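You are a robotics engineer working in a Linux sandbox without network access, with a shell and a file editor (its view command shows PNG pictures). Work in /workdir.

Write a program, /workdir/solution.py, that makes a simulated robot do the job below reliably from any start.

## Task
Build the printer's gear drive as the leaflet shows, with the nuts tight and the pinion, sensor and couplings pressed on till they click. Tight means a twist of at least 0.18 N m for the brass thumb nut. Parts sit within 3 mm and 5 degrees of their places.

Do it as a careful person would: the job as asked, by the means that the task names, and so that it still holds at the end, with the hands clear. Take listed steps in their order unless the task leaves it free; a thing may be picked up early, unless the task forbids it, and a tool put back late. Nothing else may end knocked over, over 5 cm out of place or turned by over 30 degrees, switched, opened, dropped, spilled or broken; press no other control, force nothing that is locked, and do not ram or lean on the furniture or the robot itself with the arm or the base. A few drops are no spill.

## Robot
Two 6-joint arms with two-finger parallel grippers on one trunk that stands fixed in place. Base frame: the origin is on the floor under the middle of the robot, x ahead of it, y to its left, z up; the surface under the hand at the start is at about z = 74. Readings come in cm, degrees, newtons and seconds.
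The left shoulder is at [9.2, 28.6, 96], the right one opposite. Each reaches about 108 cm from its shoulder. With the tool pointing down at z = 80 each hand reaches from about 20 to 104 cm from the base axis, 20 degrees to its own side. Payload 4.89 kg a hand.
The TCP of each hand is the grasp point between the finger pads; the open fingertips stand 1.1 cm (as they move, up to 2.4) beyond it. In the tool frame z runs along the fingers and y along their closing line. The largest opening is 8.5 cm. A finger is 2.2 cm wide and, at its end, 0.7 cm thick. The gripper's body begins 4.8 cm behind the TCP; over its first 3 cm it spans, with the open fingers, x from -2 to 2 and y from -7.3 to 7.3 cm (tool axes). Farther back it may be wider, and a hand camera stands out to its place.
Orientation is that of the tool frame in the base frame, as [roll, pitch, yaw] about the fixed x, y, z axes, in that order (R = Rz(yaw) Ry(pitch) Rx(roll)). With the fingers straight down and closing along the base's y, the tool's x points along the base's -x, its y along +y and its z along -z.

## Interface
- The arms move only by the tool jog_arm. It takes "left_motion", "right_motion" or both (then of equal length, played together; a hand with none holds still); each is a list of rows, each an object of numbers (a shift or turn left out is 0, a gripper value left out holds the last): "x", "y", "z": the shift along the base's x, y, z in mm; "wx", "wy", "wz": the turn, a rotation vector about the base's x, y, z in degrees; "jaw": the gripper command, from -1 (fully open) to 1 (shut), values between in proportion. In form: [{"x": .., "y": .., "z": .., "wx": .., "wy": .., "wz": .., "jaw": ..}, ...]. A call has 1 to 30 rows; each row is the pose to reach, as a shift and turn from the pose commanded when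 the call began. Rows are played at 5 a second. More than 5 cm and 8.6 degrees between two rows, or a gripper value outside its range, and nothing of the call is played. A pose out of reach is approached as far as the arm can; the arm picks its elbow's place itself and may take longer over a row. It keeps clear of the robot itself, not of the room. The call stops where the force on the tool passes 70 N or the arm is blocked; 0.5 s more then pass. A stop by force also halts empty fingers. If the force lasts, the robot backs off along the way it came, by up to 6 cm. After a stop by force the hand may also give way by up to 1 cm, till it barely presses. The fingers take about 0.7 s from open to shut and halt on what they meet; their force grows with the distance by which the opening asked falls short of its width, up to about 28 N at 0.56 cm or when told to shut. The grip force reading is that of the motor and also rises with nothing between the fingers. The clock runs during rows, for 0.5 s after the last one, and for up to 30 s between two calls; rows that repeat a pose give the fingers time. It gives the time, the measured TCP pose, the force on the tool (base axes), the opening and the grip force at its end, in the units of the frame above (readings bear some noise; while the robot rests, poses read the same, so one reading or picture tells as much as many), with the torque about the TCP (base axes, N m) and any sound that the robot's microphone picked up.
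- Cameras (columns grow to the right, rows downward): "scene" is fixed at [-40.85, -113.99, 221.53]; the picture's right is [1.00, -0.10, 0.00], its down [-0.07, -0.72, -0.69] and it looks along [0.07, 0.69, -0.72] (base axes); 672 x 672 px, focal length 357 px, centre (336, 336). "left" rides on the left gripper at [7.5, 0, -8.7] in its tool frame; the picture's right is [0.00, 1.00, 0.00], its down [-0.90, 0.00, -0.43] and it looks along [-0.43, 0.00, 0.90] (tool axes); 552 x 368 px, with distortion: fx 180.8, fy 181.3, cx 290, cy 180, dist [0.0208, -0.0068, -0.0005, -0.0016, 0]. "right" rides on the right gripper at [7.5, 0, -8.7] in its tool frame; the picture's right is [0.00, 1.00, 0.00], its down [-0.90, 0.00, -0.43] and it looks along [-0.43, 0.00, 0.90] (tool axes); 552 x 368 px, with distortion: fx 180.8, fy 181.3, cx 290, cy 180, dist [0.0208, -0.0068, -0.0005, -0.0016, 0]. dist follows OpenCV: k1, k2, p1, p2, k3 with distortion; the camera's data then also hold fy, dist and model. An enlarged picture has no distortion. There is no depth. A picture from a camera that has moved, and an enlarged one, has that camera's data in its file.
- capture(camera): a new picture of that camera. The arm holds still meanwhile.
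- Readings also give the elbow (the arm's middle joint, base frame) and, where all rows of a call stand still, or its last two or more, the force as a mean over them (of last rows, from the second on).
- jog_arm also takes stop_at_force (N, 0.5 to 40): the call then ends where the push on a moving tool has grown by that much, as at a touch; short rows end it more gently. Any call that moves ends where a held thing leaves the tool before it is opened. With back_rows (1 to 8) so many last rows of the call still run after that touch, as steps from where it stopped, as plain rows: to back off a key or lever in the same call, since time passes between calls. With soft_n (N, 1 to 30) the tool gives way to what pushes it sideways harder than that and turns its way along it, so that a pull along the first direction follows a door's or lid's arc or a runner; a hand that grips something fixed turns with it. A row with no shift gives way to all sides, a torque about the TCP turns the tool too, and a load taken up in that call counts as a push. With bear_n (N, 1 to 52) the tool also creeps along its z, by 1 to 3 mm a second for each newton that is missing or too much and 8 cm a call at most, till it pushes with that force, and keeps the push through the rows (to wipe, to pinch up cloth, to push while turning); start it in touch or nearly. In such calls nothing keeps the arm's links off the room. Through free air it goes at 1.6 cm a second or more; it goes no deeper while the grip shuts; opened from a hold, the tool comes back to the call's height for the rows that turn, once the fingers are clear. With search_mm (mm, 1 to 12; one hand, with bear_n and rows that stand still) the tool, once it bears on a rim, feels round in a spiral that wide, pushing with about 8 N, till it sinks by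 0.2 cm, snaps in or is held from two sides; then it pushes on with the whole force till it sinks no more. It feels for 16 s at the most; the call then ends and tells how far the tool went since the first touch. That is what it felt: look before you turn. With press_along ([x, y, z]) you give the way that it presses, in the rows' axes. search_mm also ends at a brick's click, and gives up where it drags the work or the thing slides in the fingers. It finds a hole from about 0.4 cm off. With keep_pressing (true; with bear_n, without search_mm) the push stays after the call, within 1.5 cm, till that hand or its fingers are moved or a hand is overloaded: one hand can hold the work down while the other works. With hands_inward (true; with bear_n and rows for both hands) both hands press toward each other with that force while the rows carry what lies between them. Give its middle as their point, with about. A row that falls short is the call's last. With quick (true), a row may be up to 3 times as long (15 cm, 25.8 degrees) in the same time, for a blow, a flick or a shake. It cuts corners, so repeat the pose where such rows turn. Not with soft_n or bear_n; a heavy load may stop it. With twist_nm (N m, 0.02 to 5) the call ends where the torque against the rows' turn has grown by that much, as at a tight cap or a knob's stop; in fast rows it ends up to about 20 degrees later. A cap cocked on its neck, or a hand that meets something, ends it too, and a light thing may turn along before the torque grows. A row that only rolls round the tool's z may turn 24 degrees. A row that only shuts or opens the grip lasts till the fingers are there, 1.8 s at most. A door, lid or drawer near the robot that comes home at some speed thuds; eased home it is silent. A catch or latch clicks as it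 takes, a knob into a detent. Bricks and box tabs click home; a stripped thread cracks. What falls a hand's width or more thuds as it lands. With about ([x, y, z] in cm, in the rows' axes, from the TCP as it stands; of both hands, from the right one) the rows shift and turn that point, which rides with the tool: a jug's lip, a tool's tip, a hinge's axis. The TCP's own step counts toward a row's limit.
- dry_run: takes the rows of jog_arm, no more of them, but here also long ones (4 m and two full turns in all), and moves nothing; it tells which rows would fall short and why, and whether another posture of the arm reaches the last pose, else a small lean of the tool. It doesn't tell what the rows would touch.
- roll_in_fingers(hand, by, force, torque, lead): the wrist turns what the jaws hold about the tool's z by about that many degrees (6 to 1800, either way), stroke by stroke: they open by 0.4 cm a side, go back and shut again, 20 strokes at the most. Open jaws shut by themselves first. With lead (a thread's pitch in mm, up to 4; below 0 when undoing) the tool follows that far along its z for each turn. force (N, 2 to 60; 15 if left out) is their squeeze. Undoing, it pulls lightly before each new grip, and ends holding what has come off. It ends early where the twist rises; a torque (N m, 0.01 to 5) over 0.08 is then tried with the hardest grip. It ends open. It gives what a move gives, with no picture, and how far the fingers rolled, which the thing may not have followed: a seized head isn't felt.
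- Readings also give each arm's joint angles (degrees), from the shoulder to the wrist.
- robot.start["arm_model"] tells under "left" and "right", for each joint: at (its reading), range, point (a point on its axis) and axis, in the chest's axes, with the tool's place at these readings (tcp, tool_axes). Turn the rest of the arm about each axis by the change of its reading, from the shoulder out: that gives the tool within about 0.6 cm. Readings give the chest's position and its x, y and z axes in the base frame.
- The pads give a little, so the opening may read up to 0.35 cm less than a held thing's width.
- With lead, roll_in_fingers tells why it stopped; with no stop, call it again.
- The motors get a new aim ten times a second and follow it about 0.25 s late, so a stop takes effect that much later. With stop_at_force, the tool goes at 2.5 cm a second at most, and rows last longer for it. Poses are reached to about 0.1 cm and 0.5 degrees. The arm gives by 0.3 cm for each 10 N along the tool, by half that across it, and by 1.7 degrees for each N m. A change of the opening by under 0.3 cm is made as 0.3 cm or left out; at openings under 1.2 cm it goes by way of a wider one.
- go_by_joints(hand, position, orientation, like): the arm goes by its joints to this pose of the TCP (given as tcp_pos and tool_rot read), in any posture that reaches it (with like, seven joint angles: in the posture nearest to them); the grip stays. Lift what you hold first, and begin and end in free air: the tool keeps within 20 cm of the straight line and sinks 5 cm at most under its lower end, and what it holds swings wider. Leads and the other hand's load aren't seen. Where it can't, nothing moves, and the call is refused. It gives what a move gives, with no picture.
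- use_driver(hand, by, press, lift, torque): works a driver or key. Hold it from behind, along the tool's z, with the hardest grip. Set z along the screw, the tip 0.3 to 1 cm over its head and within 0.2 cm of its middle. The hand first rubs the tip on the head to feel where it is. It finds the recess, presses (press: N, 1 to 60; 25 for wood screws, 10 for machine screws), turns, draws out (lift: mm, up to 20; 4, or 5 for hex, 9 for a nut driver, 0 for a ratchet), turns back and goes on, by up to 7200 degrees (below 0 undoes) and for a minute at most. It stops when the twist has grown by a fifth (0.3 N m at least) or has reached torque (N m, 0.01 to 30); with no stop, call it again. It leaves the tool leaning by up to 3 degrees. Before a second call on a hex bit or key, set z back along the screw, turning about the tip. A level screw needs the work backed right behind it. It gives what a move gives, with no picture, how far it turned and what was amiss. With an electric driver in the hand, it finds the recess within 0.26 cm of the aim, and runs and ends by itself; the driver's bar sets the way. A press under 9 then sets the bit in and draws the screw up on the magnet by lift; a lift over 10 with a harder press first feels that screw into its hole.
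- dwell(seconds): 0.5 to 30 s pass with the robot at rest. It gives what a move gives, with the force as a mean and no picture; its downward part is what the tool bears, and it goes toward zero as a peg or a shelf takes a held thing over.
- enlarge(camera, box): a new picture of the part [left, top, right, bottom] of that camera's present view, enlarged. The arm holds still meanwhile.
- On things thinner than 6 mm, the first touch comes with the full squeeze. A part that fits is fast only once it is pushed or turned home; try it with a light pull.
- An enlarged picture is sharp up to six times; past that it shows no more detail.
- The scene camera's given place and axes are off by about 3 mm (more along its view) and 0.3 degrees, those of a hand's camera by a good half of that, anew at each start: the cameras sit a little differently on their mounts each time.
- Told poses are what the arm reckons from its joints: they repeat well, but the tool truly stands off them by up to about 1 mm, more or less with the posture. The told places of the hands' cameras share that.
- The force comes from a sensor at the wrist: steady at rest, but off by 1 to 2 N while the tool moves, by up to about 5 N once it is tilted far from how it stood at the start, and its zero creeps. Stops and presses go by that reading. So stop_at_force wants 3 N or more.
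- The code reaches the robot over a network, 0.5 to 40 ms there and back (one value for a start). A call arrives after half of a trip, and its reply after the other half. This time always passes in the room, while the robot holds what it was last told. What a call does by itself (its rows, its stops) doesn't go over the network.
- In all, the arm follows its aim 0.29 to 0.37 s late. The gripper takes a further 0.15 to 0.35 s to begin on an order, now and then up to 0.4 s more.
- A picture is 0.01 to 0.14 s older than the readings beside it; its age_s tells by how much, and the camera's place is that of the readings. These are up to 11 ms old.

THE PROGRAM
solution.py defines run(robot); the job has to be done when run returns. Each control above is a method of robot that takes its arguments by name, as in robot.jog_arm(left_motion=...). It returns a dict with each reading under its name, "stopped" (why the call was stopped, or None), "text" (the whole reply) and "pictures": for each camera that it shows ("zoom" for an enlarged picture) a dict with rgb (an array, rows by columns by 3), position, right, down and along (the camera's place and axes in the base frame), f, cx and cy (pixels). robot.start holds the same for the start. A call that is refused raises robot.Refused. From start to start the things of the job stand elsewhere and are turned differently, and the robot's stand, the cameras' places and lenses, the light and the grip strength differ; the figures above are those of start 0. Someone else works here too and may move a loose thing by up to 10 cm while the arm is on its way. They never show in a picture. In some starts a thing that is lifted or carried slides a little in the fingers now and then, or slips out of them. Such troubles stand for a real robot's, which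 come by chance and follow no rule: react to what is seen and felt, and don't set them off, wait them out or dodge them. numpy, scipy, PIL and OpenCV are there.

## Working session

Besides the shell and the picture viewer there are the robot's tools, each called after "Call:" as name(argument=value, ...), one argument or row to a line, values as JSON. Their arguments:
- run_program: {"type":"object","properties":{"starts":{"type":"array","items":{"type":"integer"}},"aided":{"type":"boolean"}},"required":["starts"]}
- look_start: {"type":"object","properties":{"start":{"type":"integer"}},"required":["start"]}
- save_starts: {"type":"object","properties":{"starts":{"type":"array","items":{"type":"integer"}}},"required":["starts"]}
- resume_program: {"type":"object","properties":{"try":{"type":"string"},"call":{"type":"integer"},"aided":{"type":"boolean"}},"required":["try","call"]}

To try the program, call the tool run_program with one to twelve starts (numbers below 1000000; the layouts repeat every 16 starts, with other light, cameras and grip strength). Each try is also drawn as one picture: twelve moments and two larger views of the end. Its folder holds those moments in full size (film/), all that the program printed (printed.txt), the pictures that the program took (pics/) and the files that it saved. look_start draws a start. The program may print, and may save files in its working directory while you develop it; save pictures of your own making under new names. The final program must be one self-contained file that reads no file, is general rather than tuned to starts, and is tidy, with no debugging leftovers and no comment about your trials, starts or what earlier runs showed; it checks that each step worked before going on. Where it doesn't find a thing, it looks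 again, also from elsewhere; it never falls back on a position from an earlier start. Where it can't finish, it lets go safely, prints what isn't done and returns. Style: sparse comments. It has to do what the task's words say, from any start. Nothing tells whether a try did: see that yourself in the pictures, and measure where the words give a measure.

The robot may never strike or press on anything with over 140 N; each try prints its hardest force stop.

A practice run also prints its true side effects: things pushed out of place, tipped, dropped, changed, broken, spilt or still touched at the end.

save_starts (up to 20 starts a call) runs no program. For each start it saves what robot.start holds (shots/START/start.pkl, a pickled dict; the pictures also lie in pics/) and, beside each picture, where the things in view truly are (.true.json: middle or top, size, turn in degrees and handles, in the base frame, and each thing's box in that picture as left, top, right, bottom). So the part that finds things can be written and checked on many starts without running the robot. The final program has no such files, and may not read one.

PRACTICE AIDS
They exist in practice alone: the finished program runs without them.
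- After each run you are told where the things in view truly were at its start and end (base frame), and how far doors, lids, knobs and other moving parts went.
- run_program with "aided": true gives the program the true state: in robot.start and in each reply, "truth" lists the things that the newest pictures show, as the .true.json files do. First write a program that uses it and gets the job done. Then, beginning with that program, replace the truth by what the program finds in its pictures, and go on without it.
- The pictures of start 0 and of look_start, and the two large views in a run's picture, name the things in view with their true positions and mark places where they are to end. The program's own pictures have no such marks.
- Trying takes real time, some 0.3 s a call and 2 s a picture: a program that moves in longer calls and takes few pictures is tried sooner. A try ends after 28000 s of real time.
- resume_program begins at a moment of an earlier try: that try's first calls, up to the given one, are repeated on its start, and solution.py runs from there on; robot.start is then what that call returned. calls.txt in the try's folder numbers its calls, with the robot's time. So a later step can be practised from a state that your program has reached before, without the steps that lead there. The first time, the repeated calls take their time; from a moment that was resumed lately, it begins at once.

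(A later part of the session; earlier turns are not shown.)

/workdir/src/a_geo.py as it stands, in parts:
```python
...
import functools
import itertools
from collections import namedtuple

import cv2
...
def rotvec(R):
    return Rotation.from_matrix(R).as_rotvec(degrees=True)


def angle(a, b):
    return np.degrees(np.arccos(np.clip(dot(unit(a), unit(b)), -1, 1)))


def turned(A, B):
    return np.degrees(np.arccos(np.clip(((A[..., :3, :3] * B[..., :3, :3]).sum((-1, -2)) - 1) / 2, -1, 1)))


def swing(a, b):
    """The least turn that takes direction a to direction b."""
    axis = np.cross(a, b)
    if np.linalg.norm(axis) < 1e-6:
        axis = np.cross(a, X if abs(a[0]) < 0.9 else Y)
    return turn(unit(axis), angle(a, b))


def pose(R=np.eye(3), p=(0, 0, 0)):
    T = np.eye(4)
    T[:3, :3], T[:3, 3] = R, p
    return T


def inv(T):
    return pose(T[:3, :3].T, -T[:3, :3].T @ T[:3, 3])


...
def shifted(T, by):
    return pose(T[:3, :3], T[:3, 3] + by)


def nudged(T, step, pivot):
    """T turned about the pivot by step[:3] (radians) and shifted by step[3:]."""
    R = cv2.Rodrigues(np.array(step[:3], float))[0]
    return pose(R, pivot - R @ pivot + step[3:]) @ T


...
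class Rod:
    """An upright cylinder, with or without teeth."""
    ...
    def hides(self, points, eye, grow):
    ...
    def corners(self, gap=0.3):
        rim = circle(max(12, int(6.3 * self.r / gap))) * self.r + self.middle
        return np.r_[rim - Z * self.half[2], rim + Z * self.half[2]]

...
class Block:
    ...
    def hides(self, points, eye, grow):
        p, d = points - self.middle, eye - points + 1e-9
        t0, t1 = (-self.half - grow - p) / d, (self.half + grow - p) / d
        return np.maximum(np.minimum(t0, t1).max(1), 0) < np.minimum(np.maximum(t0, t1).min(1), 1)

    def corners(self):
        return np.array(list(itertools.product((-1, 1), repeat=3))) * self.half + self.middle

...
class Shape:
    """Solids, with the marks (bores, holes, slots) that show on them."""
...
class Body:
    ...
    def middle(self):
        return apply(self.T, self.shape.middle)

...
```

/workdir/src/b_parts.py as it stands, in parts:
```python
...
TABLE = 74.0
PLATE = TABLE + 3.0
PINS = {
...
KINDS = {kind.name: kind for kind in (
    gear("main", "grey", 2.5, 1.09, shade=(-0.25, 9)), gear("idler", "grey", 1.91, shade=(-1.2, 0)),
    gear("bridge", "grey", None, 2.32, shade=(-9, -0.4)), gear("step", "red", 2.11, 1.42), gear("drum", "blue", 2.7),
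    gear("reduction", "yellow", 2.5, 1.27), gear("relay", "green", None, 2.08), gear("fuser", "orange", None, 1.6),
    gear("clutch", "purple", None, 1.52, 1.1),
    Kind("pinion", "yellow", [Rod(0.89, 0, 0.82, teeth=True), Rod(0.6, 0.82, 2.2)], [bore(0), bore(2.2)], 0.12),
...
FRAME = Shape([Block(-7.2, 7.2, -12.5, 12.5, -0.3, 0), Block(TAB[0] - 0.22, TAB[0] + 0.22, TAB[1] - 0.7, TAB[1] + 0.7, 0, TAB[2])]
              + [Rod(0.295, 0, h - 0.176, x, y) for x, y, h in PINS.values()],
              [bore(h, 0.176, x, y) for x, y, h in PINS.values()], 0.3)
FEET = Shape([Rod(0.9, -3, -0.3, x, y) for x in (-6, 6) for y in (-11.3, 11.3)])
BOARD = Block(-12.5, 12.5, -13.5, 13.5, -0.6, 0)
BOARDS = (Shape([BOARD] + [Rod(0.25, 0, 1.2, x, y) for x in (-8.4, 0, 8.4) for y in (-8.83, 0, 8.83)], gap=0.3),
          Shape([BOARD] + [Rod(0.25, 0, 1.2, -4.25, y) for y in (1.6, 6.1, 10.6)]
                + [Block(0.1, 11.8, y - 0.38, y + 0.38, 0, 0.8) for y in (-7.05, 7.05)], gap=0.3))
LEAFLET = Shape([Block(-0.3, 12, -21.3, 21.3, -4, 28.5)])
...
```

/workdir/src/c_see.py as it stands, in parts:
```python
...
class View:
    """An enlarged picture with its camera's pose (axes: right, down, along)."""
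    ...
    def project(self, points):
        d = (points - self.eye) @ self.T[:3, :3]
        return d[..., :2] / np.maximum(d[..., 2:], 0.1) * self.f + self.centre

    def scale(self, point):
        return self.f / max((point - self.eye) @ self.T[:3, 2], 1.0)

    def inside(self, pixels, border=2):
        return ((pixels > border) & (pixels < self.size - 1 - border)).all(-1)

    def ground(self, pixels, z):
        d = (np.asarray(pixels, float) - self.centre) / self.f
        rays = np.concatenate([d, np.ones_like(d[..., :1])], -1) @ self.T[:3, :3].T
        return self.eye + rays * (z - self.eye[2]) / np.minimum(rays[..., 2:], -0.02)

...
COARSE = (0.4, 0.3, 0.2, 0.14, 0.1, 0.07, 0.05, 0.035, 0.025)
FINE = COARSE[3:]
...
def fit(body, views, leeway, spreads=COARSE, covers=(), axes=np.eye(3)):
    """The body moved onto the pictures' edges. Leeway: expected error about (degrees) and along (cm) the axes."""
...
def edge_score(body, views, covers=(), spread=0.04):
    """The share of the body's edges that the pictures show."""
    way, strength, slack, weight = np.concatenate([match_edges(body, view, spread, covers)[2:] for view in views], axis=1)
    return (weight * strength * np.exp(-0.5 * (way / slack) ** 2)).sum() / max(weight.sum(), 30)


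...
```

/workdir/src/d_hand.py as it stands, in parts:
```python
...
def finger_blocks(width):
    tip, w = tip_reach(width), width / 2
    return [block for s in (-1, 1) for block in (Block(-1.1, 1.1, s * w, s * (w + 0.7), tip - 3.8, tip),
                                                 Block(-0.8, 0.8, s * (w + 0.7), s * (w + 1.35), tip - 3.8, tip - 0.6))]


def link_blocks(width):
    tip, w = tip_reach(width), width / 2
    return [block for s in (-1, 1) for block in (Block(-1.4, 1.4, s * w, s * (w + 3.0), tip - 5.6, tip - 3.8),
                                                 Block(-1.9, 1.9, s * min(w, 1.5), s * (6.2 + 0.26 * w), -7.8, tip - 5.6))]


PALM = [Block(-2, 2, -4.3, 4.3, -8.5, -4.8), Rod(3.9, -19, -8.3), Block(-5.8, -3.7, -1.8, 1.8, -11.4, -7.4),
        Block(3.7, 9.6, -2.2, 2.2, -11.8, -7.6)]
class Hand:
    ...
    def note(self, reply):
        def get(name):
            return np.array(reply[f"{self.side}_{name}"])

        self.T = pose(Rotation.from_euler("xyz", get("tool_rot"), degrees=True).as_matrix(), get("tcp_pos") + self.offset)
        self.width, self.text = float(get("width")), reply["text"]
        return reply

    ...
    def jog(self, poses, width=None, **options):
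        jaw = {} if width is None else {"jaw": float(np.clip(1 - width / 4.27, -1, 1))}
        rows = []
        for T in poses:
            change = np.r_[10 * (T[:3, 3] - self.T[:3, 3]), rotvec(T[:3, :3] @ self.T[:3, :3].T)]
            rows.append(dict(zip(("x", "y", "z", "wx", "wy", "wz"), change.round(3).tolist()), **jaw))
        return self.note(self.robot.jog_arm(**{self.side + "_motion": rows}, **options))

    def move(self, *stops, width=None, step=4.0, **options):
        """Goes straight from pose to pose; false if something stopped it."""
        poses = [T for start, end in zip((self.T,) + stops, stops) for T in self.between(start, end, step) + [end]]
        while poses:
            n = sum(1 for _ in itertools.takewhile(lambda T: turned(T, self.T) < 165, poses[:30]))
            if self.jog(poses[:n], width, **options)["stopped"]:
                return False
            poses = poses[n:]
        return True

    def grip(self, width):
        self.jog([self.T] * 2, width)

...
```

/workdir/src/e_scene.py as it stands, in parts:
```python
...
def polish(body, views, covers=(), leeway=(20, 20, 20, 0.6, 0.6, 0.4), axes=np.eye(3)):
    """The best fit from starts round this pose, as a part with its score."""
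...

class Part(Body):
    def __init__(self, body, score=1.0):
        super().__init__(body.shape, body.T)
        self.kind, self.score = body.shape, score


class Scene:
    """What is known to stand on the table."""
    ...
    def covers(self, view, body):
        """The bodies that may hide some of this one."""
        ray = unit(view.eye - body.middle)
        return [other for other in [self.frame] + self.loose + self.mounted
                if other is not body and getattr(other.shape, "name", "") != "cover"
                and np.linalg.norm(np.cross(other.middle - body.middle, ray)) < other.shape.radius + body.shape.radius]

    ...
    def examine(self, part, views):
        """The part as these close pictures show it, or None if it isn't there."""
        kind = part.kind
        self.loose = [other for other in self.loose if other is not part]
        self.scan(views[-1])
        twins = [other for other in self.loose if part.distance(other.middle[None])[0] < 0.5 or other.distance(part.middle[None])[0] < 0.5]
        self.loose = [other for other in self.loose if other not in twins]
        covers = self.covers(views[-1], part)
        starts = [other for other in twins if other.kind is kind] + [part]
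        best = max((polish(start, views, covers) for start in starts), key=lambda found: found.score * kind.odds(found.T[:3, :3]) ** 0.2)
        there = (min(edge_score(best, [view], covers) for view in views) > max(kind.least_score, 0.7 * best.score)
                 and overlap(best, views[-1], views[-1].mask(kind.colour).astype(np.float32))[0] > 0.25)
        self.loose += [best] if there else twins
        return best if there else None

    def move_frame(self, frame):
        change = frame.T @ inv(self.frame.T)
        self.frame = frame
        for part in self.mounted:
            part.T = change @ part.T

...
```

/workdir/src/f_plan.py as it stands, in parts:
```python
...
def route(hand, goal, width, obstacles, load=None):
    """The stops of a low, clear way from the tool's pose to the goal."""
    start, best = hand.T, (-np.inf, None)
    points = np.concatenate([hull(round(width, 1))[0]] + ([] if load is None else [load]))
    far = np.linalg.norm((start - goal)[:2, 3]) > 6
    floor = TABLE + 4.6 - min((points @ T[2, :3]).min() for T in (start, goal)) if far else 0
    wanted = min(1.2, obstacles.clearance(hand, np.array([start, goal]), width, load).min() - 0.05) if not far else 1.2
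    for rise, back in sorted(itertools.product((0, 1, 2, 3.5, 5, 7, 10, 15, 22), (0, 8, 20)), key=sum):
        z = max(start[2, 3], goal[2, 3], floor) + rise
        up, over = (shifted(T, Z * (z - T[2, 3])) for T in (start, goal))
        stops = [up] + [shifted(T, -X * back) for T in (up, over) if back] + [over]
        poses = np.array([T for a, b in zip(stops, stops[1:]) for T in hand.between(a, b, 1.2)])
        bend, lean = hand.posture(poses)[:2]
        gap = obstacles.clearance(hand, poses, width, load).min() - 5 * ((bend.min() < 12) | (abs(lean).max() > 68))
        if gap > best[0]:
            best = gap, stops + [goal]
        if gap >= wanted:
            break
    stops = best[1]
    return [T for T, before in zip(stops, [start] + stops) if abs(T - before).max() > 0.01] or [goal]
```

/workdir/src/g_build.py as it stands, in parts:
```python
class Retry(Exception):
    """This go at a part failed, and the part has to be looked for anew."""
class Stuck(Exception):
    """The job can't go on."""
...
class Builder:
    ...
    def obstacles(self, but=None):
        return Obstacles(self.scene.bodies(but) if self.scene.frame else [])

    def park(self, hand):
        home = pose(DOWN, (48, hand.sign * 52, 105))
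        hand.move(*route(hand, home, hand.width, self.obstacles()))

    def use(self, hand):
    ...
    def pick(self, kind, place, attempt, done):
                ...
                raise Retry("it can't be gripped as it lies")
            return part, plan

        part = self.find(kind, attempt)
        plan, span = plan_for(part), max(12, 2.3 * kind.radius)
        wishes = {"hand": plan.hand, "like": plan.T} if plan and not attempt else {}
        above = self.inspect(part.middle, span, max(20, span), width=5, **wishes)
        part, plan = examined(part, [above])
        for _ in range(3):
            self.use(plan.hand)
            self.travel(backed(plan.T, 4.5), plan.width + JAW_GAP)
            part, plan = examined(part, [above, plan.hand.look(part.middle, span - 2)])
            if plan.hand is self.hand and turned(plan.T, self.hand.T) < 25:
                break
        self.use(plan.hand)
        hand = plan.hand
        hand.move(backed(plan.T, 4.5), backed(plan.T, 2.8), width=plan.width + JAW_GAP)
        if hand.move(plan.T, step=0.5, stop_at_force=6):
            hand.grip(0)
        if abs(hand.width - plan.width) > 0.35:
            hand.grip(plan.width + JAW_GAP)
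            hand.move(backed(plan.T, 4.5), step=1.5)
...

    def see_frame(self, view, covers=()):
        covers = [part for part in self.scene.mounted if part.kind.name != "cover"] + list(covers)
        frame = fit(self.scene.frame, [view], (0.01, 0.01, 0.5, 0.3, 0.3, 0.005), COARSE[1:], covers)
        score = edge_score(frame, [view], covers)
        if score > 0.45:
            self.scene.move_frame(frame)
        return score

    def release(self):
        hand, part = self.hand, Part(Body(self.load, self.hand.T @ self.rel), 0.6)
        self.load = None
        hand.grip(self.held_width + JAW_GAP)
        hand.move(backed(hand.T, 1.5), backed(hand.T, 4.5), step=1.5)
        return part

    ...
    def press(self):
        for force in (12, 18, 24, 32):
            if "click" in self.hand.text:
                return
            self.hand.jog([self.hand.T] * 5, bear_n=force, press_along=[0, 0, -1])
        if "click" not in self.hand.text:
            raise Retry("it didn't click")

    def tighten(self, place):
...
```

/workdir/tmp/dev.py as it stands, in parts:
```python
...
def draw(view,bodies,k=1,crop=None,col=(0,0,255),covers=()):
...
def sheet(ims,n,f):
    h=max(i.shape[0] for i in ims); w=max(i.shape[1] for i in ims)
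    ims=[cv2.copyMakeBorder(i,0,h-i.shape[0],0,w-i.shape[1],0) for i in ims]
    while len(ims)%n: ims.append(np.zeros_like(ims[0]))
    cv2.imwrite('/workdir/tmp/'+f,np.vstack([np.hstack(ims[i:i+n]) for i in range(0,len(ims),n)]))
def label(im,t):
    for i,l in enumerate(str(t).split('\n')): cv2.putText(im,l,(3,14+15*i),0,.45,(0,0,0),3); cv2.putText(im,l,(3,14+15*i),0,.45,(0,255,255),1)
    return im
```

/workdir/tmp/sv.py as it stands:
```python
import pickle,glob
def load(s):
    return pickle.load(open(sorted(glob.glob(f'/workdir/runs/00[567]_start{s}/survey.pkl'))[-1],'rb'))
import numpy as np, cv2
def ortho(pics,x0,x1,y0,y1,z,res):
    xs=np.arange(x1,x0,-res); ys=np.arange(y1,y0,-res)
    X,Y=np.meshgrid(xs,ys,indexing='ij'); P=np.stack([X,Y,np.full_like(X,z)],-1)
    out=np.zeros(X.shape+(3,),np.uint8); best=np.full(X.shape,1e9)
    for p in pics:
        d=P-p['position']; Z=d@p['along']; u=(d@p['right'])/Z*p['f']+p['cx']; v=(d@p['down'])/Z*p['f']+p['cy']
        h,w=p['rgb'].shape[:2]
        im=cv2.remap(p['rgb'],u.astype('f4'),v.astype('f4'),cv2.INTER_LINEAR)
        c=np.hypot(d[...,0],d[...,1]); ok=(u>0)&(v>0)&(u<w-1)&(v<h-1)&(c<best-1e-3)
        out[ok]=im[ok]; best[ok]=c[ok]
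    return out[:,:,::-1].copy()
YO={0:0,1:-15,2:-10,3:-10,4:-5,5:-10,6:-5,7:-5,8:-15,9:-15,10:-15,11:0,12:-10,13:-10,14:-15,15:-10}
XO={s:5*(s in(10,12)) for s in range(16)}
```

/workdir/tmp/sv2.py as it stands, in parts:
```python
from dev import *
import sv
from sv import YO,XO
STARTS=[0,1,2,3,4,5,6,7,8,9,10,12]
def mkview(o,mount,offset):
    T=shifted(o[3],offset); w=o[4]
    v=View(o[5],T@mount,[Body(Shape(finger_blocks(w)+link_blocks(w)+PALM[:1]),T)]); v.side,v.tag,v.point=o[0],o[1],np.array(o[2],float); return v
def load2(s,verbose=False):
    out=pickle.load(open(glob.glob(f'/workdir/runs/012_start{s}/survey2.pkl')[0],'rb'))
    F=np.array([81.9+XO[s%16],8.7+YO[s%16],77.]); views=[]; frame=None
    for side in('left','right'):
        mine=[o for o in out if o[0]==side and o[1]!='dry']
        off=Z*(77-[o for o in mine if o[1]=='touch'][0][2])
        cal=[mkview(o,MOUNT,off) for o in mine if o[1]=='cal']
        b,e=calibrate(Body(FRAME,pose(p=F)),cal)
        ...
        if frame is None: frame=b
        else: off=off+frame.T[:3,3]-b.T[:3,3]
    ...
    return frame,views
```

```bash
cd /workdir; ls runs/013_start1 runs/013_start1/pics | head -60; for s in 5 8; do grep -n -m1 -A14 "search_mm" runs/013_start$s/log.txt | cut -c1-250; done; python3 -c "
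import pickle; s=pickle.load(open('shots/0/start.pkl','rb')); m=s['arm_model']['right']; print({k:m[k] for k in m})"; sed -n 50,56p runs/013_start0/calls.txt | cut -c1-400
```

```text
runs/013_start1:
calls.txt
film
film.png
log.txt
pics
printed.txt
solution.py
states.pkl

runs/013_start1/pics:
000_left.json
000_left.png
000_right.json
000_right.png
000_scene.json
000_scene.png
004_zoom.json
004_zoom.png
006_zoom.json
006_zoom.png
009_zoom.json
009_zoom.png
011_zoom.json
011_zoom.png
015_zoom.json
015_zoom.png
017_zoom.json
017_zoom.png
020_zoom.json
020_zoom.png
022_zoom.json
022_zoom.png
030_zoom.json
030_zoom.png
033_zoom.json
033_zoom.png
035_zoom.json
035_zoom.png
045_zoom.json
045_zoom.png
048_zoom.json
048_zoom.png
050_zoom.json
050_zoom.png
053_zoom.json
053_zoom.png
055_zoom.json
055_zoom.png
064_zoom.json
064_zoom.png
071_zoom.json
071_zoom.png
074_zoom.json
074_zoom.png
081_zoom.json
081_zoom.png
092_zoom.json
092_zoom.png
099_zoom.json
22:[83 169s 243r]      jog_arm right {'bear_n': 6, 'search_mm': 4} [86.53, -0.05, 80.39] F [-0.2, 0.8, 0.2] Tz -0.01 w 2.6 the right tool went since the first touch: [-0.11, -0.06, -0.01] | stopped in row 3 (right hand): it sank and bears again, or i
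23-[84 170s 246r]      jog_arm right {'bear_n': 12} [86.56, -0.04, 80.37] F [-2.1, -0.4, 11.4] Tz 0.0 w 2.6 
24-[85 172s 249r]      jog_arm right {'bear_n': 18} [86.56, -0.03, 80.29] F [-5.0, -1.4, 17.3] Tz -0.01 w 2.6 heard: snap
25-[86 173s 251r]      jog_arm right {'bear_n': 24} [86.56, -0.03, 80.28] F [-6.1, -2.3, 23.5] Tz 0.08 w 2.6 
26-[87 175s 253r]      jog_arm right {'bear_n': 32} [86.55, -0.03, 80.27] F [-9.2, -3.6, 31.3] Tz -0.02 w 2.6 
27-[87 175s 253r] !! press it didn't click
28-[89 179s 259r]      jog_arm right {} [65.79, -0.25, 80.37] F [-0.1, 0.5, 0.0] Tz -0.01 w 2.6 heard: pop
29-[90 179s 261r]   load w 2.6 [-0.02, -0.0, 0.01] [0.1, -1.8, -0.1]
30-[92 182s 266r]      jog_arm right {'stop_at_force': 3} [65.75, -0.23, 77.34] F [-0.5, 0.5, 1.3] Tz 0.01 w 2.6 stopped in row 5 (right hand): the force on the tool changed by as much as was asked; tcp now lies on the row's line, as far along as the
31-[94 185s 269r]   released [-15.97, 1.3, -2.83] tilt 0
32-[94 185s 269r]   plan ('right', 'seat', 'cost 1.74 w 2.6 tilt 7 lean 7 tip [-0.12, 0.0, 0.95]') cpu 0.6
33-[96 188s 274r]   examine 1 sensor [65.97, -0.1, 75.23] tilt 4 sc 0.74 cpu 1.4
34-[96 188s 274r]   plan ('right', 'seat', 'cost 1.77 w 2.6 tilt 7 lean 7 tip [-0.13, 0.0, 1.05]') cpu 0.6
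35-[98 192s 280r]   examine 2 sensor [65.93, -0.02, 75.26] tilt 2 sc 0.74 cpu 1.6
36-[98 192s 280r]   plan ('right', 'seat', 'cost 1.78 w 2.6 tilt 5 lean 7 tip [-0.13, 0.0, 1.05]') cpu 0.5
13:[51 112s 169r]      jog_arm right {'bear_n': 6, 'search_mm': 4} [86.87, -5.47, 80.52] F [1.1, 1.1, 0.1] Tz 0.0 w 1.18 the right tool went since the first touch: [-0.07, -0.03, 0.01] | stopped in row 3 (right hand): it sank and bears again, or is h
14-[52 114s 173r]      jog_arm right {'bear_n': 12} [86.92, -5.46, 80.49] F [-1.9, -0.2, 12.2] Tz 0.02 w 1.18 
15-[53 115s 176r]      jog_arm right {'bear_n': 18} [86.88, -5.45, 80.39] F [-4.3, -0.4, 16.7] Tz 0.0 w 1.18 heard: snap
16-[54 117s 180r]      jog_arm right {'bear_n': 24} [86.88, -5.45, 80.39] F [-5.7, 0.7, 24.2] Tz 0.0 w 1.18 
17-[55 119s 185r]      jog_arm right {'bear_n': 32} [86.88, -5.45, 80.38] F [-8.5, -0.3, 32.0] Tz 0.04 w 1.18 
18-[55 119s 185r] !! press it didn't click
19-[57 124s 196r]      jog_arm right {} [65.62, -0.31, 80.39] F [-0.3, -0.4, -0.3] Tz 0.0 w 1.18 heard: pop
20-[58 124s 197r]   load w 1.18 [0.01, -0.0, 0.01] [0.0, -0.5, -0.0]
21-[60 128s 203r]      jog_arm right {'stop_at_force': 3} [65.56, -0.3, 77.46] F [-0.5, 0.2, 0.9] Tz 0.0 w 1.18 stopped in row 7 (right hand): the force on the tool changed by as much as was asked; tcp now lies on the row's line, as far along as the 
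22-[62 131s 206r]   released [-15.84, 6.21, -2.88] tilt 0
23-[62 131s 207r]   plan ('right', 'seat', 'cost 0.92 w 1.2 tilt 0 lean 0 tip [0.0, 0.0, 0.8]') cpu 0.4
24-[64 133s 211r]   examine 1 sensor [65.96, -0.04, 75.14] tilt 1 sc 0.74 cpu 0.9
25-[64 133s 211r]   plan ('right', 'seat', 'cost 0.98 w 1.2 tilt 1 lean 0 tip [-0.0, -0.6, 1.0]') cpu 0.3
26-[66 137s 216r]   examine 2 sensor [65.96, -0.04, 75.22] tilt 1 sc 0.74 cpu 1.9
27-[66 137s 217r]   plan ('right', 'seat', 'cost 0.99 w 1.2 tilt 1 lean 0 tip [0.0, 0.0, 0.9]') cpu 0.3
{'at': [23.31, 15.89, 0.0, 86.48, 102.39, 90.02, 23.31], 'range': [[-170.0, 170.0], [-95.0, 112.0], [0.0, 0.0], [2.0, 164.0], [-66.0, 273.0], [-170.0, 170.0], [-175.0, 175.0]], 'point': [[6.0, -42.0, 0.0], [0.54, -29.33, 0.0], [0.54, -29.33, 0.0], [16.41, -36.75, 40.88], [51.57, -21.6, 32.49], [46.55, -9.94, 32.49], [55.74, -5.98, 22.49]], 'axis': [[0.0, 0.0, 1.0], [-0.3957, 0.9184, 0.0], [0.0, 0.0, 0.0], [-0.3957, 0.9184, 0.0], [0.3957, -0.9184, 0.0], [-0.9184, -0.3957, -0.0004], [0.0006, -0.0002, -1.0]], 'slides': [False, False, False, False, False, False, False], 'tcp': [55.75, -5.99, 8.28], 'tool_axes': [[-1.0, 0.0, -0.0006], [0.0, 1.0, -0.0002], [0.0006, -0.0002, -1.0]]}
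50 108.5 s jog_arm
51 110.3 s jog_arm
52 111.8 s jog_arm
53 113.6 s jog_arm
54 116.0 s jog_arm
55 121.3 s jog_arm
56 121.3 s enlarge
```

View /workdir/runs/013_start1/film.png

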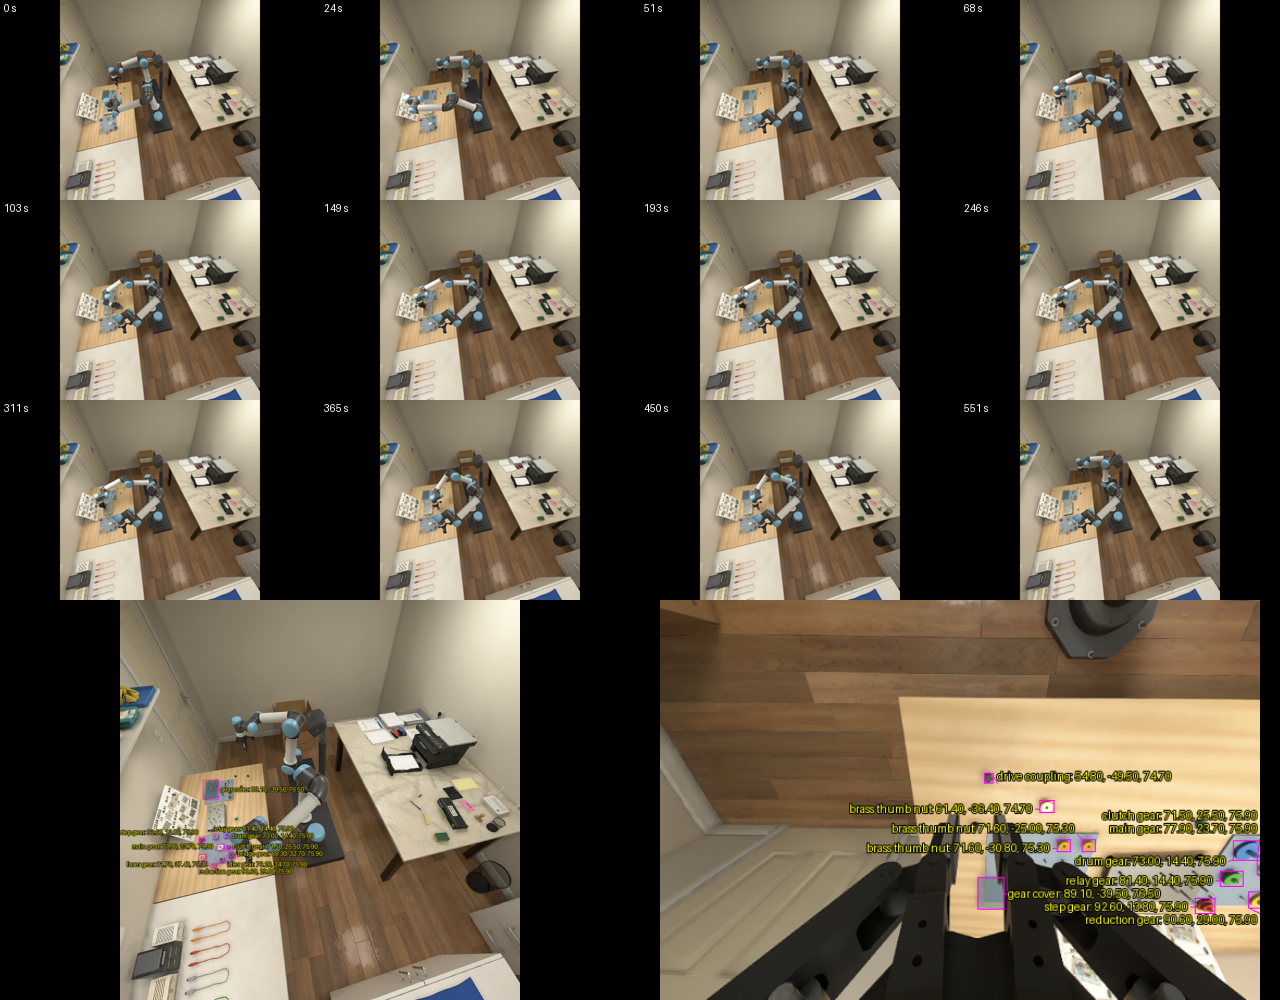

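```bash
cd /workdir/tmp; cat > rv.py <<'EOF'
"""Run viewer. python3 rv.py RUN n1 n2 ... -> m0.png (n = call number in log; nearest look at or before)"""
from dev import *
import json
def load_run(name):
    d=glob.glob(f'/workdir/runs/{name}')[0]; out=[]
    with open(d+'/states.pkl','rb') as f:
        while True:
            try: out.append(pickle.load(f))
            except EOFError: break
    pics=sorted(glob.glob(d+'/pics/*_zoom.png'),key=lambda p:int(os.path.basename(p).split('_')[0]))
    for s,p in zip(out,pics): s['pic']=p
    if len(pics)!=len(out): print('count differs',len(pics),len(out))
    return out
def view_of(s):
    rgb=cv2.imread(s['pic'])[:,:,::-1].copy(); w=s['width']
    return View(dict(rgb=rgb,f=s['f'],cx=s['c'][0]+.5,cy=s['c'][1]+.5),s['T'],[Body(Shape(finger_blocks(w)+link_blocks(w)+PALM[:1]),s['tool'])])
def scene_of(s):
    sc=Scene(); sc.frame=s['frame'] is not None and Body(FRAME,s['frame']); sc.boards=[Body(BOARDS[i],T) for i,T in s['boards']]
    sc.leaflet=Body(LEAFLET,s['leaflet']) if s['leaflet'] is not None else None
    sc.loose=[Part(Body(KINDS[n],T),c) for n,T,c in s['loose']]; sc.mounted=[Part(Body(KINDS[n],T),c) for n,T,c in s['mounted']]
    return sc
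def at(states,n): return [s for s in states if s['n']<=n][-1]
if __name__=='__main__':
    st=load_run(sys.argv[1]); ims=[]; raw='-r' in sys.argv
    for n in [int(a) for a in sys.argv[2:] if a!='-r']:
        s=at(st,n); v=view_of(s); sc=scene_of(s)
        bodies=([sc.frame] if sc.frame else [])+sc.loose+sc.mounted+([Body(KINDS[s['load']],s['tool']@s['rel'])] if s['load'] else [])
        im=draw(v,[] if raw else bodies,1); k=min(1,640/im.shape[1])
        ims.append(label(cv2.resize(im,None,fx=k,fy=k,interpolation=cv2.INTER_AREA),f"{s['n']} {s['side']} {s['load']}"))
    sheet(ims,min(len(ims),2 if len(ims)<5 else 3),'m0.png')
EOF
python3 rv.py 013_start1 41 43 49 63 86 109
```

```text
(no output)
```

View /workdir/tmp/m0.png

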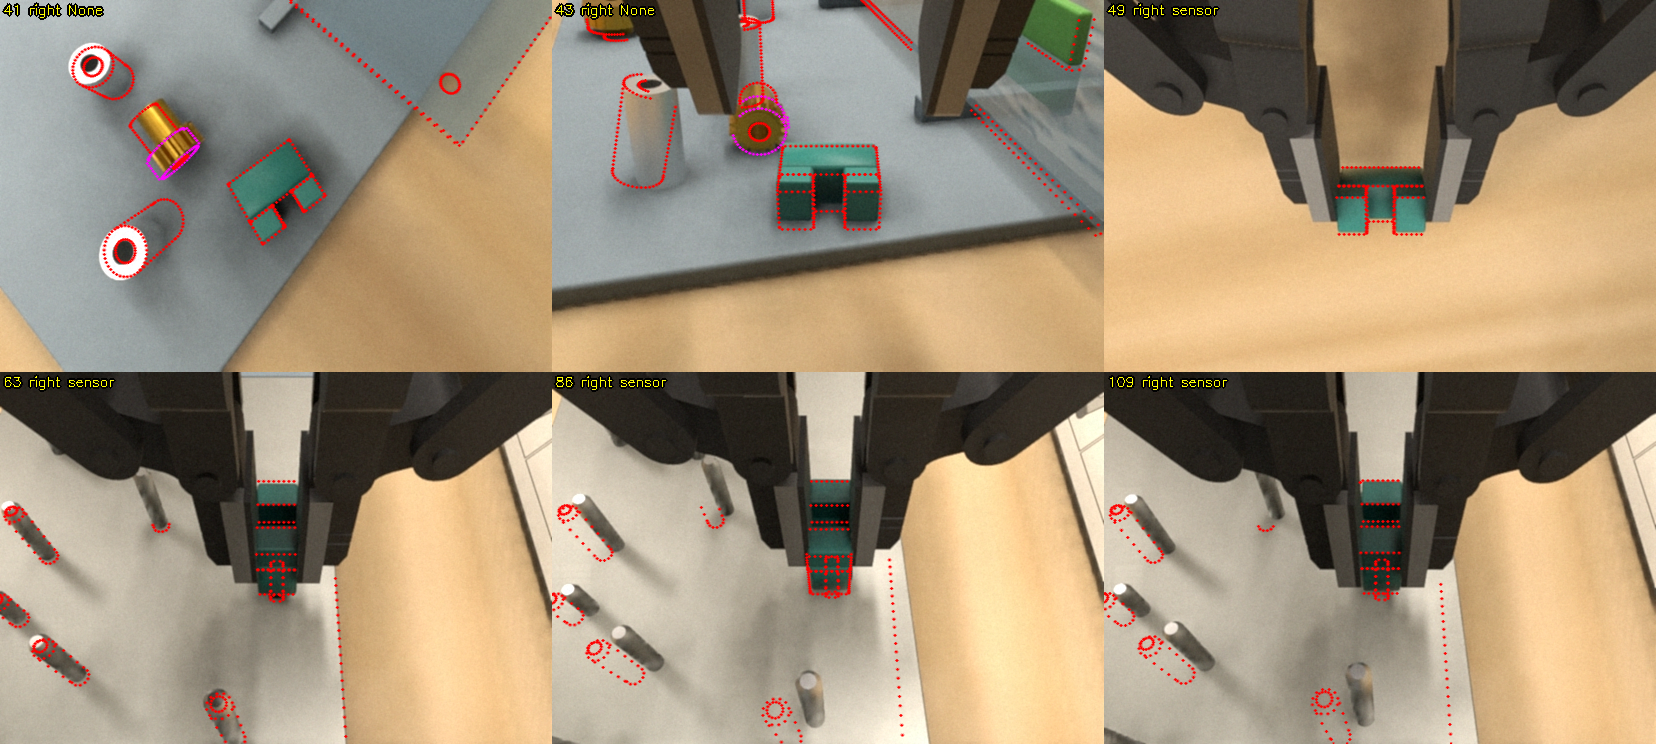

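```bash
cd /workdir; python3 - <<'EOF'
import re
def sub(f,a,b):
    s=open(f).read(); assert s.count(a)==1,(f,a,s.count(a)); open(f,'w').write(s.replace(a,b))
sub('src/d_hand.py','''            if self.jog(poses[:n], width, **options)["stopped"]:
                return False
''','''            if self.jog(poses[:n], width, **options)["stopped"] or not self.at(poses[n - 1]):
                return False
''')
sub('src/d_hand.py','''    def grip(self, width):''','''    def at(self, T):
        return np.linalg.norm((T - self.T)[:3, 3]) < 0.6 and turned(T, self.T) < 3

    def grip(self, width):''')
sub('src/f_plan.py','''    floor = TABLE + 4.6 - min((points @ T[2, :3]).min() for T in (start, goal)) if far else 0
''','''    floors = [TABLE + 4.6 - (points @ T[2, :3]).min() if far else max(start[2, 3], goal[2, 3]) for T in (start, goal)]
''')
sub('src/f_plan.py','''        z = max(start[2, 3], goal[2, 3], floor) + rise
        up, over = (shifted(T, Z * (z - T[2, 3])) for T in (start, goal))
''','''        up, over = (shifted(T, Z * max(0, floor + rise - T[2, 3])) for T, floor in zip((start, goal), floors))
''')
sub('src/g_build.py','''        hand.move(*route(hand, home, hand.width, self.obstacles()))
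''','''        for _ in range(3):
            if hand.move(*route(hand, home, hand.width, self.obstacles())):
                return
            hand.move(shifted(hand.T, (-6, 0, 3)))
        raise Stuck(f"the {hand.side} arm can't get out of the way")
''')
sub('src/g_build.py','''        for force in (12, 18, 24, 32):
            if "click" in self.hand.text:
                return
            self.hand.jog([self.hand.T] * 5, bear_n=force, press_along=[0, 0, -1])
        if "click" not in self.hand.text:
            raise Retry("it didn't click")
''','''        hand = self.hand
        for force in (14, 19, 25, 32, 40):
            if not hand.clicked:
                hand.jog([hand.T] * 5, bear_n=force, press_along=[0, 0, -1])
        if not hand.clicked:
            hand.jog([hand.T] * 3, bear_n=1, press_along=[0, 0, -1])
            if hand.move(shifted(hand.T, Z * 0.6), step=0.1, stop_at_force=4):
                raise Retry("it didn't click")
''')
sub('src/d_hand.py','''        self.width, self.text = float(get("width")), reply["text"]
''','''        self.width, self.clicked = float(get("width")), bool(re.search("heard:.*(snap|click)", reply["text"]))
''')
sub('src/a_geo.py','import itertools\n','import itertools\nimport re\n')
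sub('src/e_scene.py','''class Part(Body):''','''def settle(part, views, covers):
    """The part set square on the table or a board, if the pictures allow that."""
    R, up = part.T[:3, :3], part.T[2, :3]
    square = abs(up) < 0.14
    if not (square[2] or square[:2].all()):
        return part
    step = np.radians(rotvec(swing(R @ np.where(square, 0, up), Z)))
    body = Body(part.shape, nudged(part.T, np.r_[step, 0, 0, 0], part.middle))
    drop = min(np.array([TABLE, TABLE + 0.6]) - body.corners()[:, 2].min(), key=abs)
    resting = abs(drop) < 0.3 and (abs(up[2]) > 0.9 or not any(getattr(solid, "teeth", False) for solid in part.shape.solids))
    body.T = shifted(body.T, Z * drop * resting)
    body = fit(body, views, (0.01, 0.01, 5, 0.3, 0.3, 0.002 if resting else 0.2), FINE, covers)
    score = edge_score(body, views, covers)
    return Part(body, score) if score > part.score - 0.08 else part


class Part(Body):''')
sub('src/e_scene.py','''        there = (min(''','''        best = settle(best, views, covers)
        there = (min(''')
EOF
cd tmp; cat > t8.py <<'EOF'
from rv import *
st=load_run(sys.argv[1])
for ns in sys.argv[2:]:
    ss=[at(st,int(n)) for n in ns.split(',')]; vs=[view_of(s) for s in ss]; sc=scene_of(ss[-1])
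    p=min(sc.loose,key=lambda p:np.linalg.norm(p.middle-ss[-1]['point'])); cov=sc.covers(vs[-1],p)
    a=polish(p,vs,cov); b=settle(a,vs,cov)
    print(ns,p.kind.name,a.middle,round(angle(a.axis,Z),1),round(a.score,2),'->',b.middle,round(angle(b.axis,Z),1),round(b.score,2))
EOF
python3 t8.py 013_start1 41 41,43 55 55,57 78 78,80 101 101,103 132,134
```

```text
41 sensor [ 77.481 -47.003  75.181] 93.3 0.71 -> [ 77.481 -47.003  75.181] 93.3 0.71
41,43 sensor [ 77.449 -47.037  75.298] 89.2 0.68 -> [ 77.449 -47.037  75.298] 89.2 0.68
55 sensor [57.985 -0.033 75.103] 1.2 0.74 -> [57.985 -0.033 75.103] 1.2 0.74
55,57 sensor [57.99   0.001 75.278] 1.2 0.69 -> [57.99   0.001 75.278] 1.2 0.69
78 sensor [66.042  0.063 75.261] 4.4 0.72 -> [66.042  0.063 75.261] 4.4 0.72
78,80 sensor [66.002 -0.016 75.264] 1.0 0.73 -> [66.04   0.011 75.1  ] 0.0 0.68
101 sensor [65.994 -0.001 75.27 ] 1.6 0.72 -> [65.994 -0.001 75.27 ] 1.6 0.72
101,103 sensor [65.959  0.02  75.25 ] 1.7 0.72 -> [65.959  0.02  75.25 ] 1.7 0.72
132,134 sensor [66.03   0.019 75.283] 1.2 0.7 -> [66.03   0.019 75.283] 1.2 0.7
```

```bash
cd /workdir/tmp; cat > t9.py <<'EOF'
from rv import *
st=load_run('013_start1'); ims=[]
for ns in ('41,43','55,57','101,103'):
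    ss=[at(st,int(n)) for n in ns.split(',')]; vs=[view_of(s) for s in ss]; sc=scene_of(ss[-1])
    p=min(sc.loose,key=lambda p:np.linalg.norm(p.middle-ss[-1]['point'])); cov=sc.covers(vs[-1],p)
    a=polish(p,vs,cov)
    for v in vs:
        for bodies in ([],[a]):
            im=draw(v,bodies,4)[::-1,::-1]; c=(v.project(a.middle)+.5)*4; h=2.0*v.scale(a.middle)*4
            im=cv2.resize(cv2.getRectSubPix(im.copy(),(int(2*h),int(2*h)),(float(c[0]),float(c[1]))),(400,400),interpolation=cv2.INTER_AREA)[::-1,::-1]
            ims.append(cv2.convertScaleAbs(im,alpha=1.5))
sheet(ims,4,'m0.png')
EOF
python3 t9.py
```

```text
(no output)
```

View /workdir/tmp/m0.png

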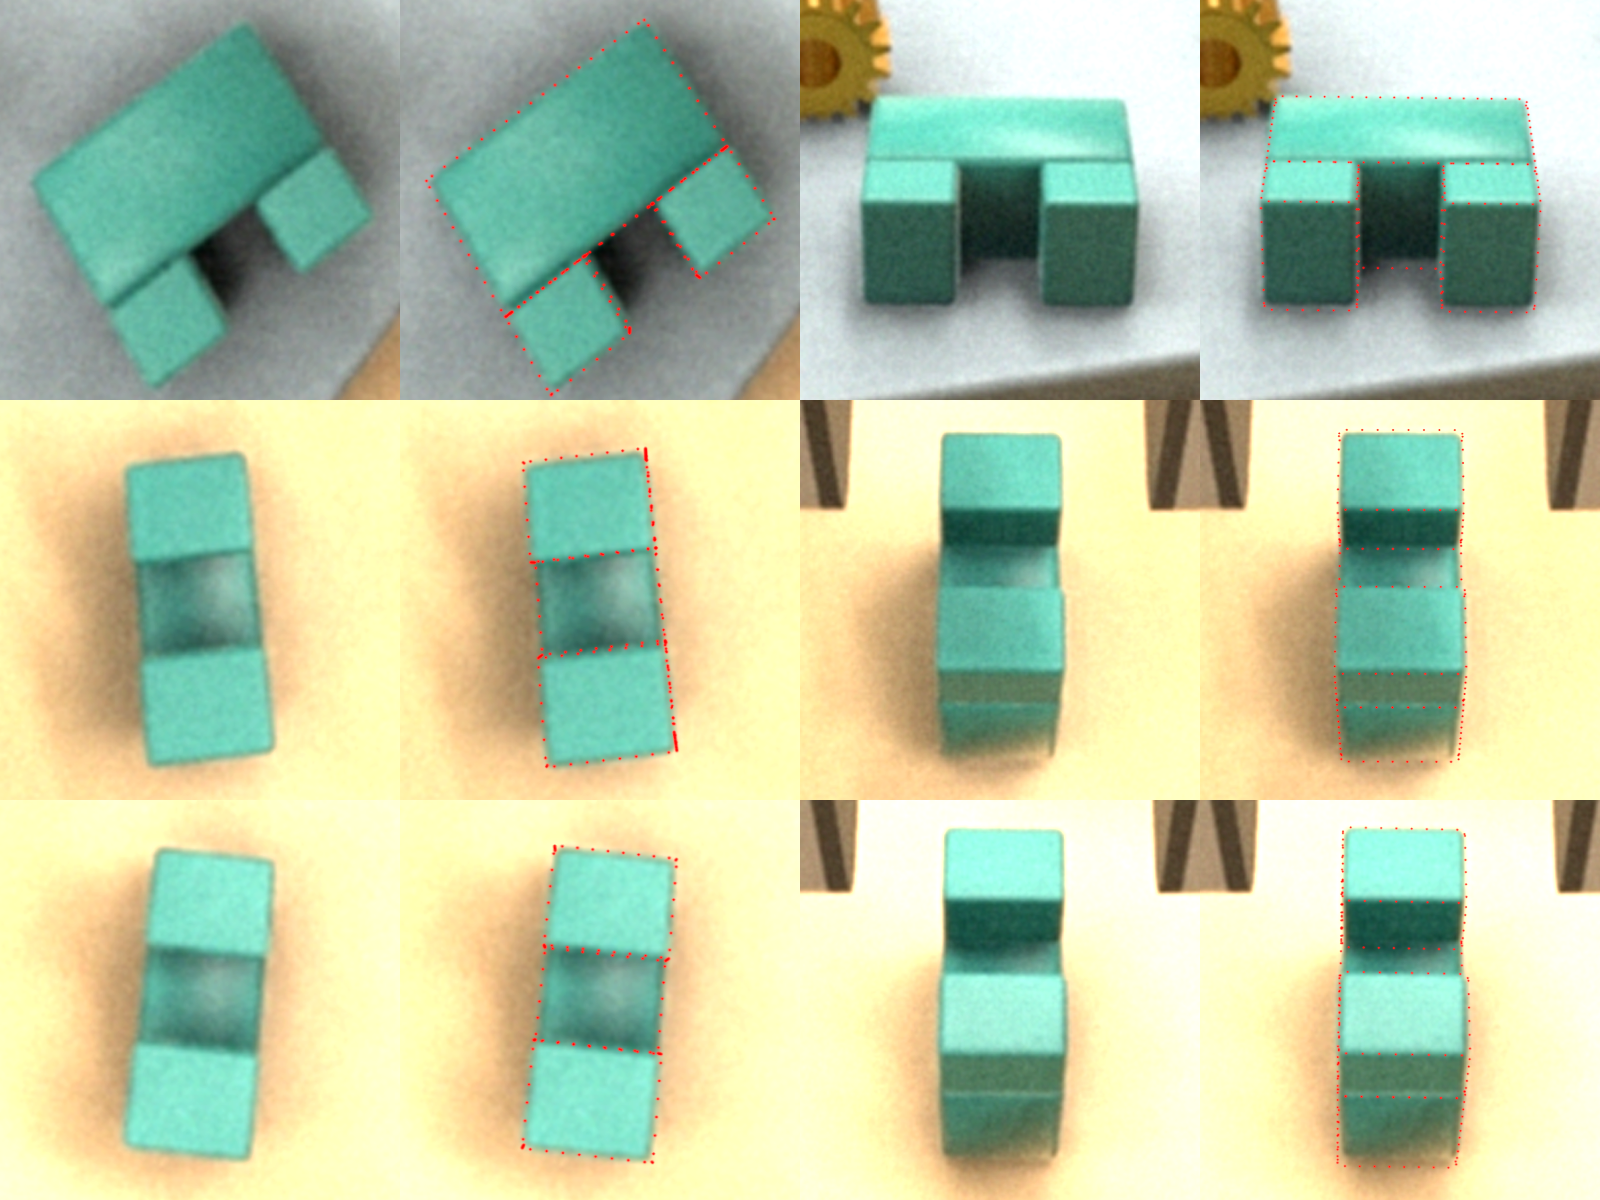

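```bash
cd /workdir/tmp; cat > t10.py <<'EOF'
from sv2 import *
res={}
for s in STARTS[:8]:
    frame,views=load2(s); truth=sv.load(s)[1]
    for o in truth:
        n=[k for k in KINDS if k in o['name']]
        if not n or o['tilt']!=0 or n[0] in('cover','sensor'): continue
        k=KINDS[n[0]]; c=np.array(o['centre']); base=74.6 if c[2]-k.middle[2]>74.3 else 74.0
        b=Body(k,pose(p=(c[0],c[1],base)))
        for side in('left','right'):
            vs=[v for v in views if v.side==side and v.inside(v.project(b.corners())).all() and np.linalg.norm(v.eye-c)<45 and not v.covers[0].hides(b.corners(),v.eye,0.2).any()]
            if len(vs)<2 or max(angle(a.eye-c,d.eye-c) for a in vs for d in vs)<25: continue
            f=fit(b,vs,(.01,.01,.01,.3,.3,.3),FINE); sc=edge_score(f,vs)
            if sc>.6: res.setdefault((s,side),[]).append(f.T[2,3]-base); res.setdefault(k.name,[]).append(f.T[2,3]-base)
for k,v in res.items(): print(k,len(v),np.median(v).round(2),np.std(v).round(2))
EOF
python3 t10.py
```

```text
(0, 'left') 4 0.13 0.02
step 3 0.1 0.04
drum 8 0.13 0.05
clutch 8 0.14 0.02
(0, 'right') 7 0.13 0.04
sleeve 19 0.15 0.03
nut 22 0.1 0.04
coupling 9 0.11 0.03
(1, 'left') 6 0.13 0.04
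main 4 0.09 0.04
bridge 3 0.16 0.01
idler 3 0.14 0.03
reduction 3 0.11 0.02
(1, 'right') 6 0.11 0.03
(2, 'left') 4 0.09 0.05
relay 1 0.08 0.0
(2, 'right') 6 0.1 0.03
(3, 'left') 4 0.15 0.01
(3, 'right') 7 0.18 0.02
(4, 'left') 5 0.1 0.03
(4, 'right') 6 0.09 0.03
(5, 'left') 5 0.13 0.03
(5, 'right') 4 0.15 0.04
(6, 'left') 4 0.14 0.02
fuser 2 0.1 0.0
(6, 'right') 6 0.13 0.05
(7, 'left') 4 0.11 0.03
(7, 'right') 7 0.15 0.05
```

```bash
cd /workdir; cat > tmp/ed.py <<'EOF'
def sub(f,a,b):
    f='/workdir/'+f; s=open(f).read(); assert s.count(a)==1,(f,a,s.count(a)); open(f,'w').write(s.replace(a,b))
def between(f,a,b,new):
    f='/workdir/'+f; s=open(f).read(); assert s.count(a)==1,(f,a,s.count(a)); i=s.index(a); j=s.index(b,i) if b else len(s); open(f,'w').write(s[:i]+new+s[j:])
EOF
cd tmp; python3 - <<'EOF'
from ed import *
sub('src/b_parts.py','PLATE = TABLE + 3.0','PLATE = TABLE + 2.9')
sub('src/b_parts.py','Rod(0.9, -3, -0.3, x, y)','Rod(0.9, TABLE - PLATE, -0.3, x, y)')
sub('src/e_scene.py','''    def move_frame(self, frame):''','''    def track_frame(self, view, covers=(), reach=1):
        """Follows the frame's shift by up to reach cm; tells how well the picture shows it there."""
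        def tried(T, spreads):
            change = T @ inv(self.frame.T)
            hiding = [Body(part.shape, change @ part.T) for part in self.mounted if part.kind.name != "cover"] + list(covers)
            frame = fit(Body(FRAME, T), [view], (0.01, 0.01, 1, 0.4, 0.4, 0.005), spreads, hiding)
            return Part(frame, edge_score(frame, [view], hiding))

        best = tried(self.frame.T, COARSE[1:])
        if best.score < 0.5:
            pivot, steps = view.ground(view.size / 2, PLATE), np.arange(-reach, reach + 0.1, reach / 2)
            starts = [nudged(self.frame.T, np.r_[0, 0, np.radians(yaw), x, y, 0], pivot) for x in steps for y in steps for yaw in (-3, 3)]
            rough = max((tried(T, COARSE[:4]) for T in starts), key=lambda found: found.score)
            best = max(best, tried(rough.T, COARSE[1:]), key=lambda found: found.score)
        if best.score > 0.45:
            self.move_frame(Body(FRAME, best.T))
        return best.score

    def move_frame(self, frame):''')
between('src/g_build.py','    def see_frame(','    def release(','''    def see_frame(self, view, covers=()):
        return self.scene.track_frame(view, covers)

''')
EOF
cat > t11.py <<'EOF'
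from rv import *
import time
st=load_run(sys.argv[1])
for n in sys.argv[2:]:
    s=at(st,int(n)); v=view_of(s); sc=scene_of(s); t=time.time()
    r=sc.track_frame(v,[Body(KINDS[s['load']],s['tool']@s['rel'])] if s['load'] and s['load']!='cover' else [])
    print(n,round(r,2),sc.frame.T[:3,3],rotvec(sc.frame.T[:3,:3])[2].round(2),round(time.time()-t,1))
EOF
python3 t11.py 013_start1 63 86 109 113 117;  grep -h "frame \[" ../runs/013_start[58]/log.txt | head -8
```

```text
63 0.59 [81.856 -6.11  77.   ] 0.02 0.1
86 0.59 [82.399 -5.648 77.   ] 2.56 1.9
109 0.53 [82.396 -5.625 77.   ] 2.74 2.0
113 0.55 [82.391 -5.606 77.   ] 2.71 2.0
117 0.6 [82.4   -5.625 77.   ] 2.54 2.0
[81 162s 233r]   frame [81.95, -1.28] 0.0 sc 0.52
[104 203s 296r]   frame [82.04, -1.33] -0.16 sc 0.54
[108 211s 310r]   frame [82.06, -1.29] -0.21 sc 0.51
[131 252s 375r]   frame [82.06, -1.29] -0.21 sc 0.07
[154 306s 463r]   frame [82.06, -1.29] -0.21 sc 0.08
[177 360s 537r]   frame [82.06, -1.29] -0.21 sc 0.04
[200 413s 622r]   frame [82.06, -1.29] -0.21 sc 0.04
[223 466s 700r]   frame [82.06, -1.29] -0.21 sc 0.05
```

```bash
cd /workdir/tmp; cat > t12.py <<'EOF'
from rv import *
ims=[]
for r,n in (('013_start1',63),('013_start1',86),('013_start8',49),('013_start5',81)):
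    s=at(load_run(r),n); v=view_of(s); sc=scene_of(s)
    print(sc.track_frame(v,[Body(KINDS[s['load']],s['tool']@s['rel'])]))
    ims.append(cv2.resize(draw(v,[sc.frame],3),None,fx=.55,fy=.55,interpolation=cv2.INTER_AREA))
sheet(ims,2,'m0.png')
EOF
python3 t12.py
```

```text
0.5906331863142287
0.5924173145619398
0.604374592766382
0.5191589168118861
```

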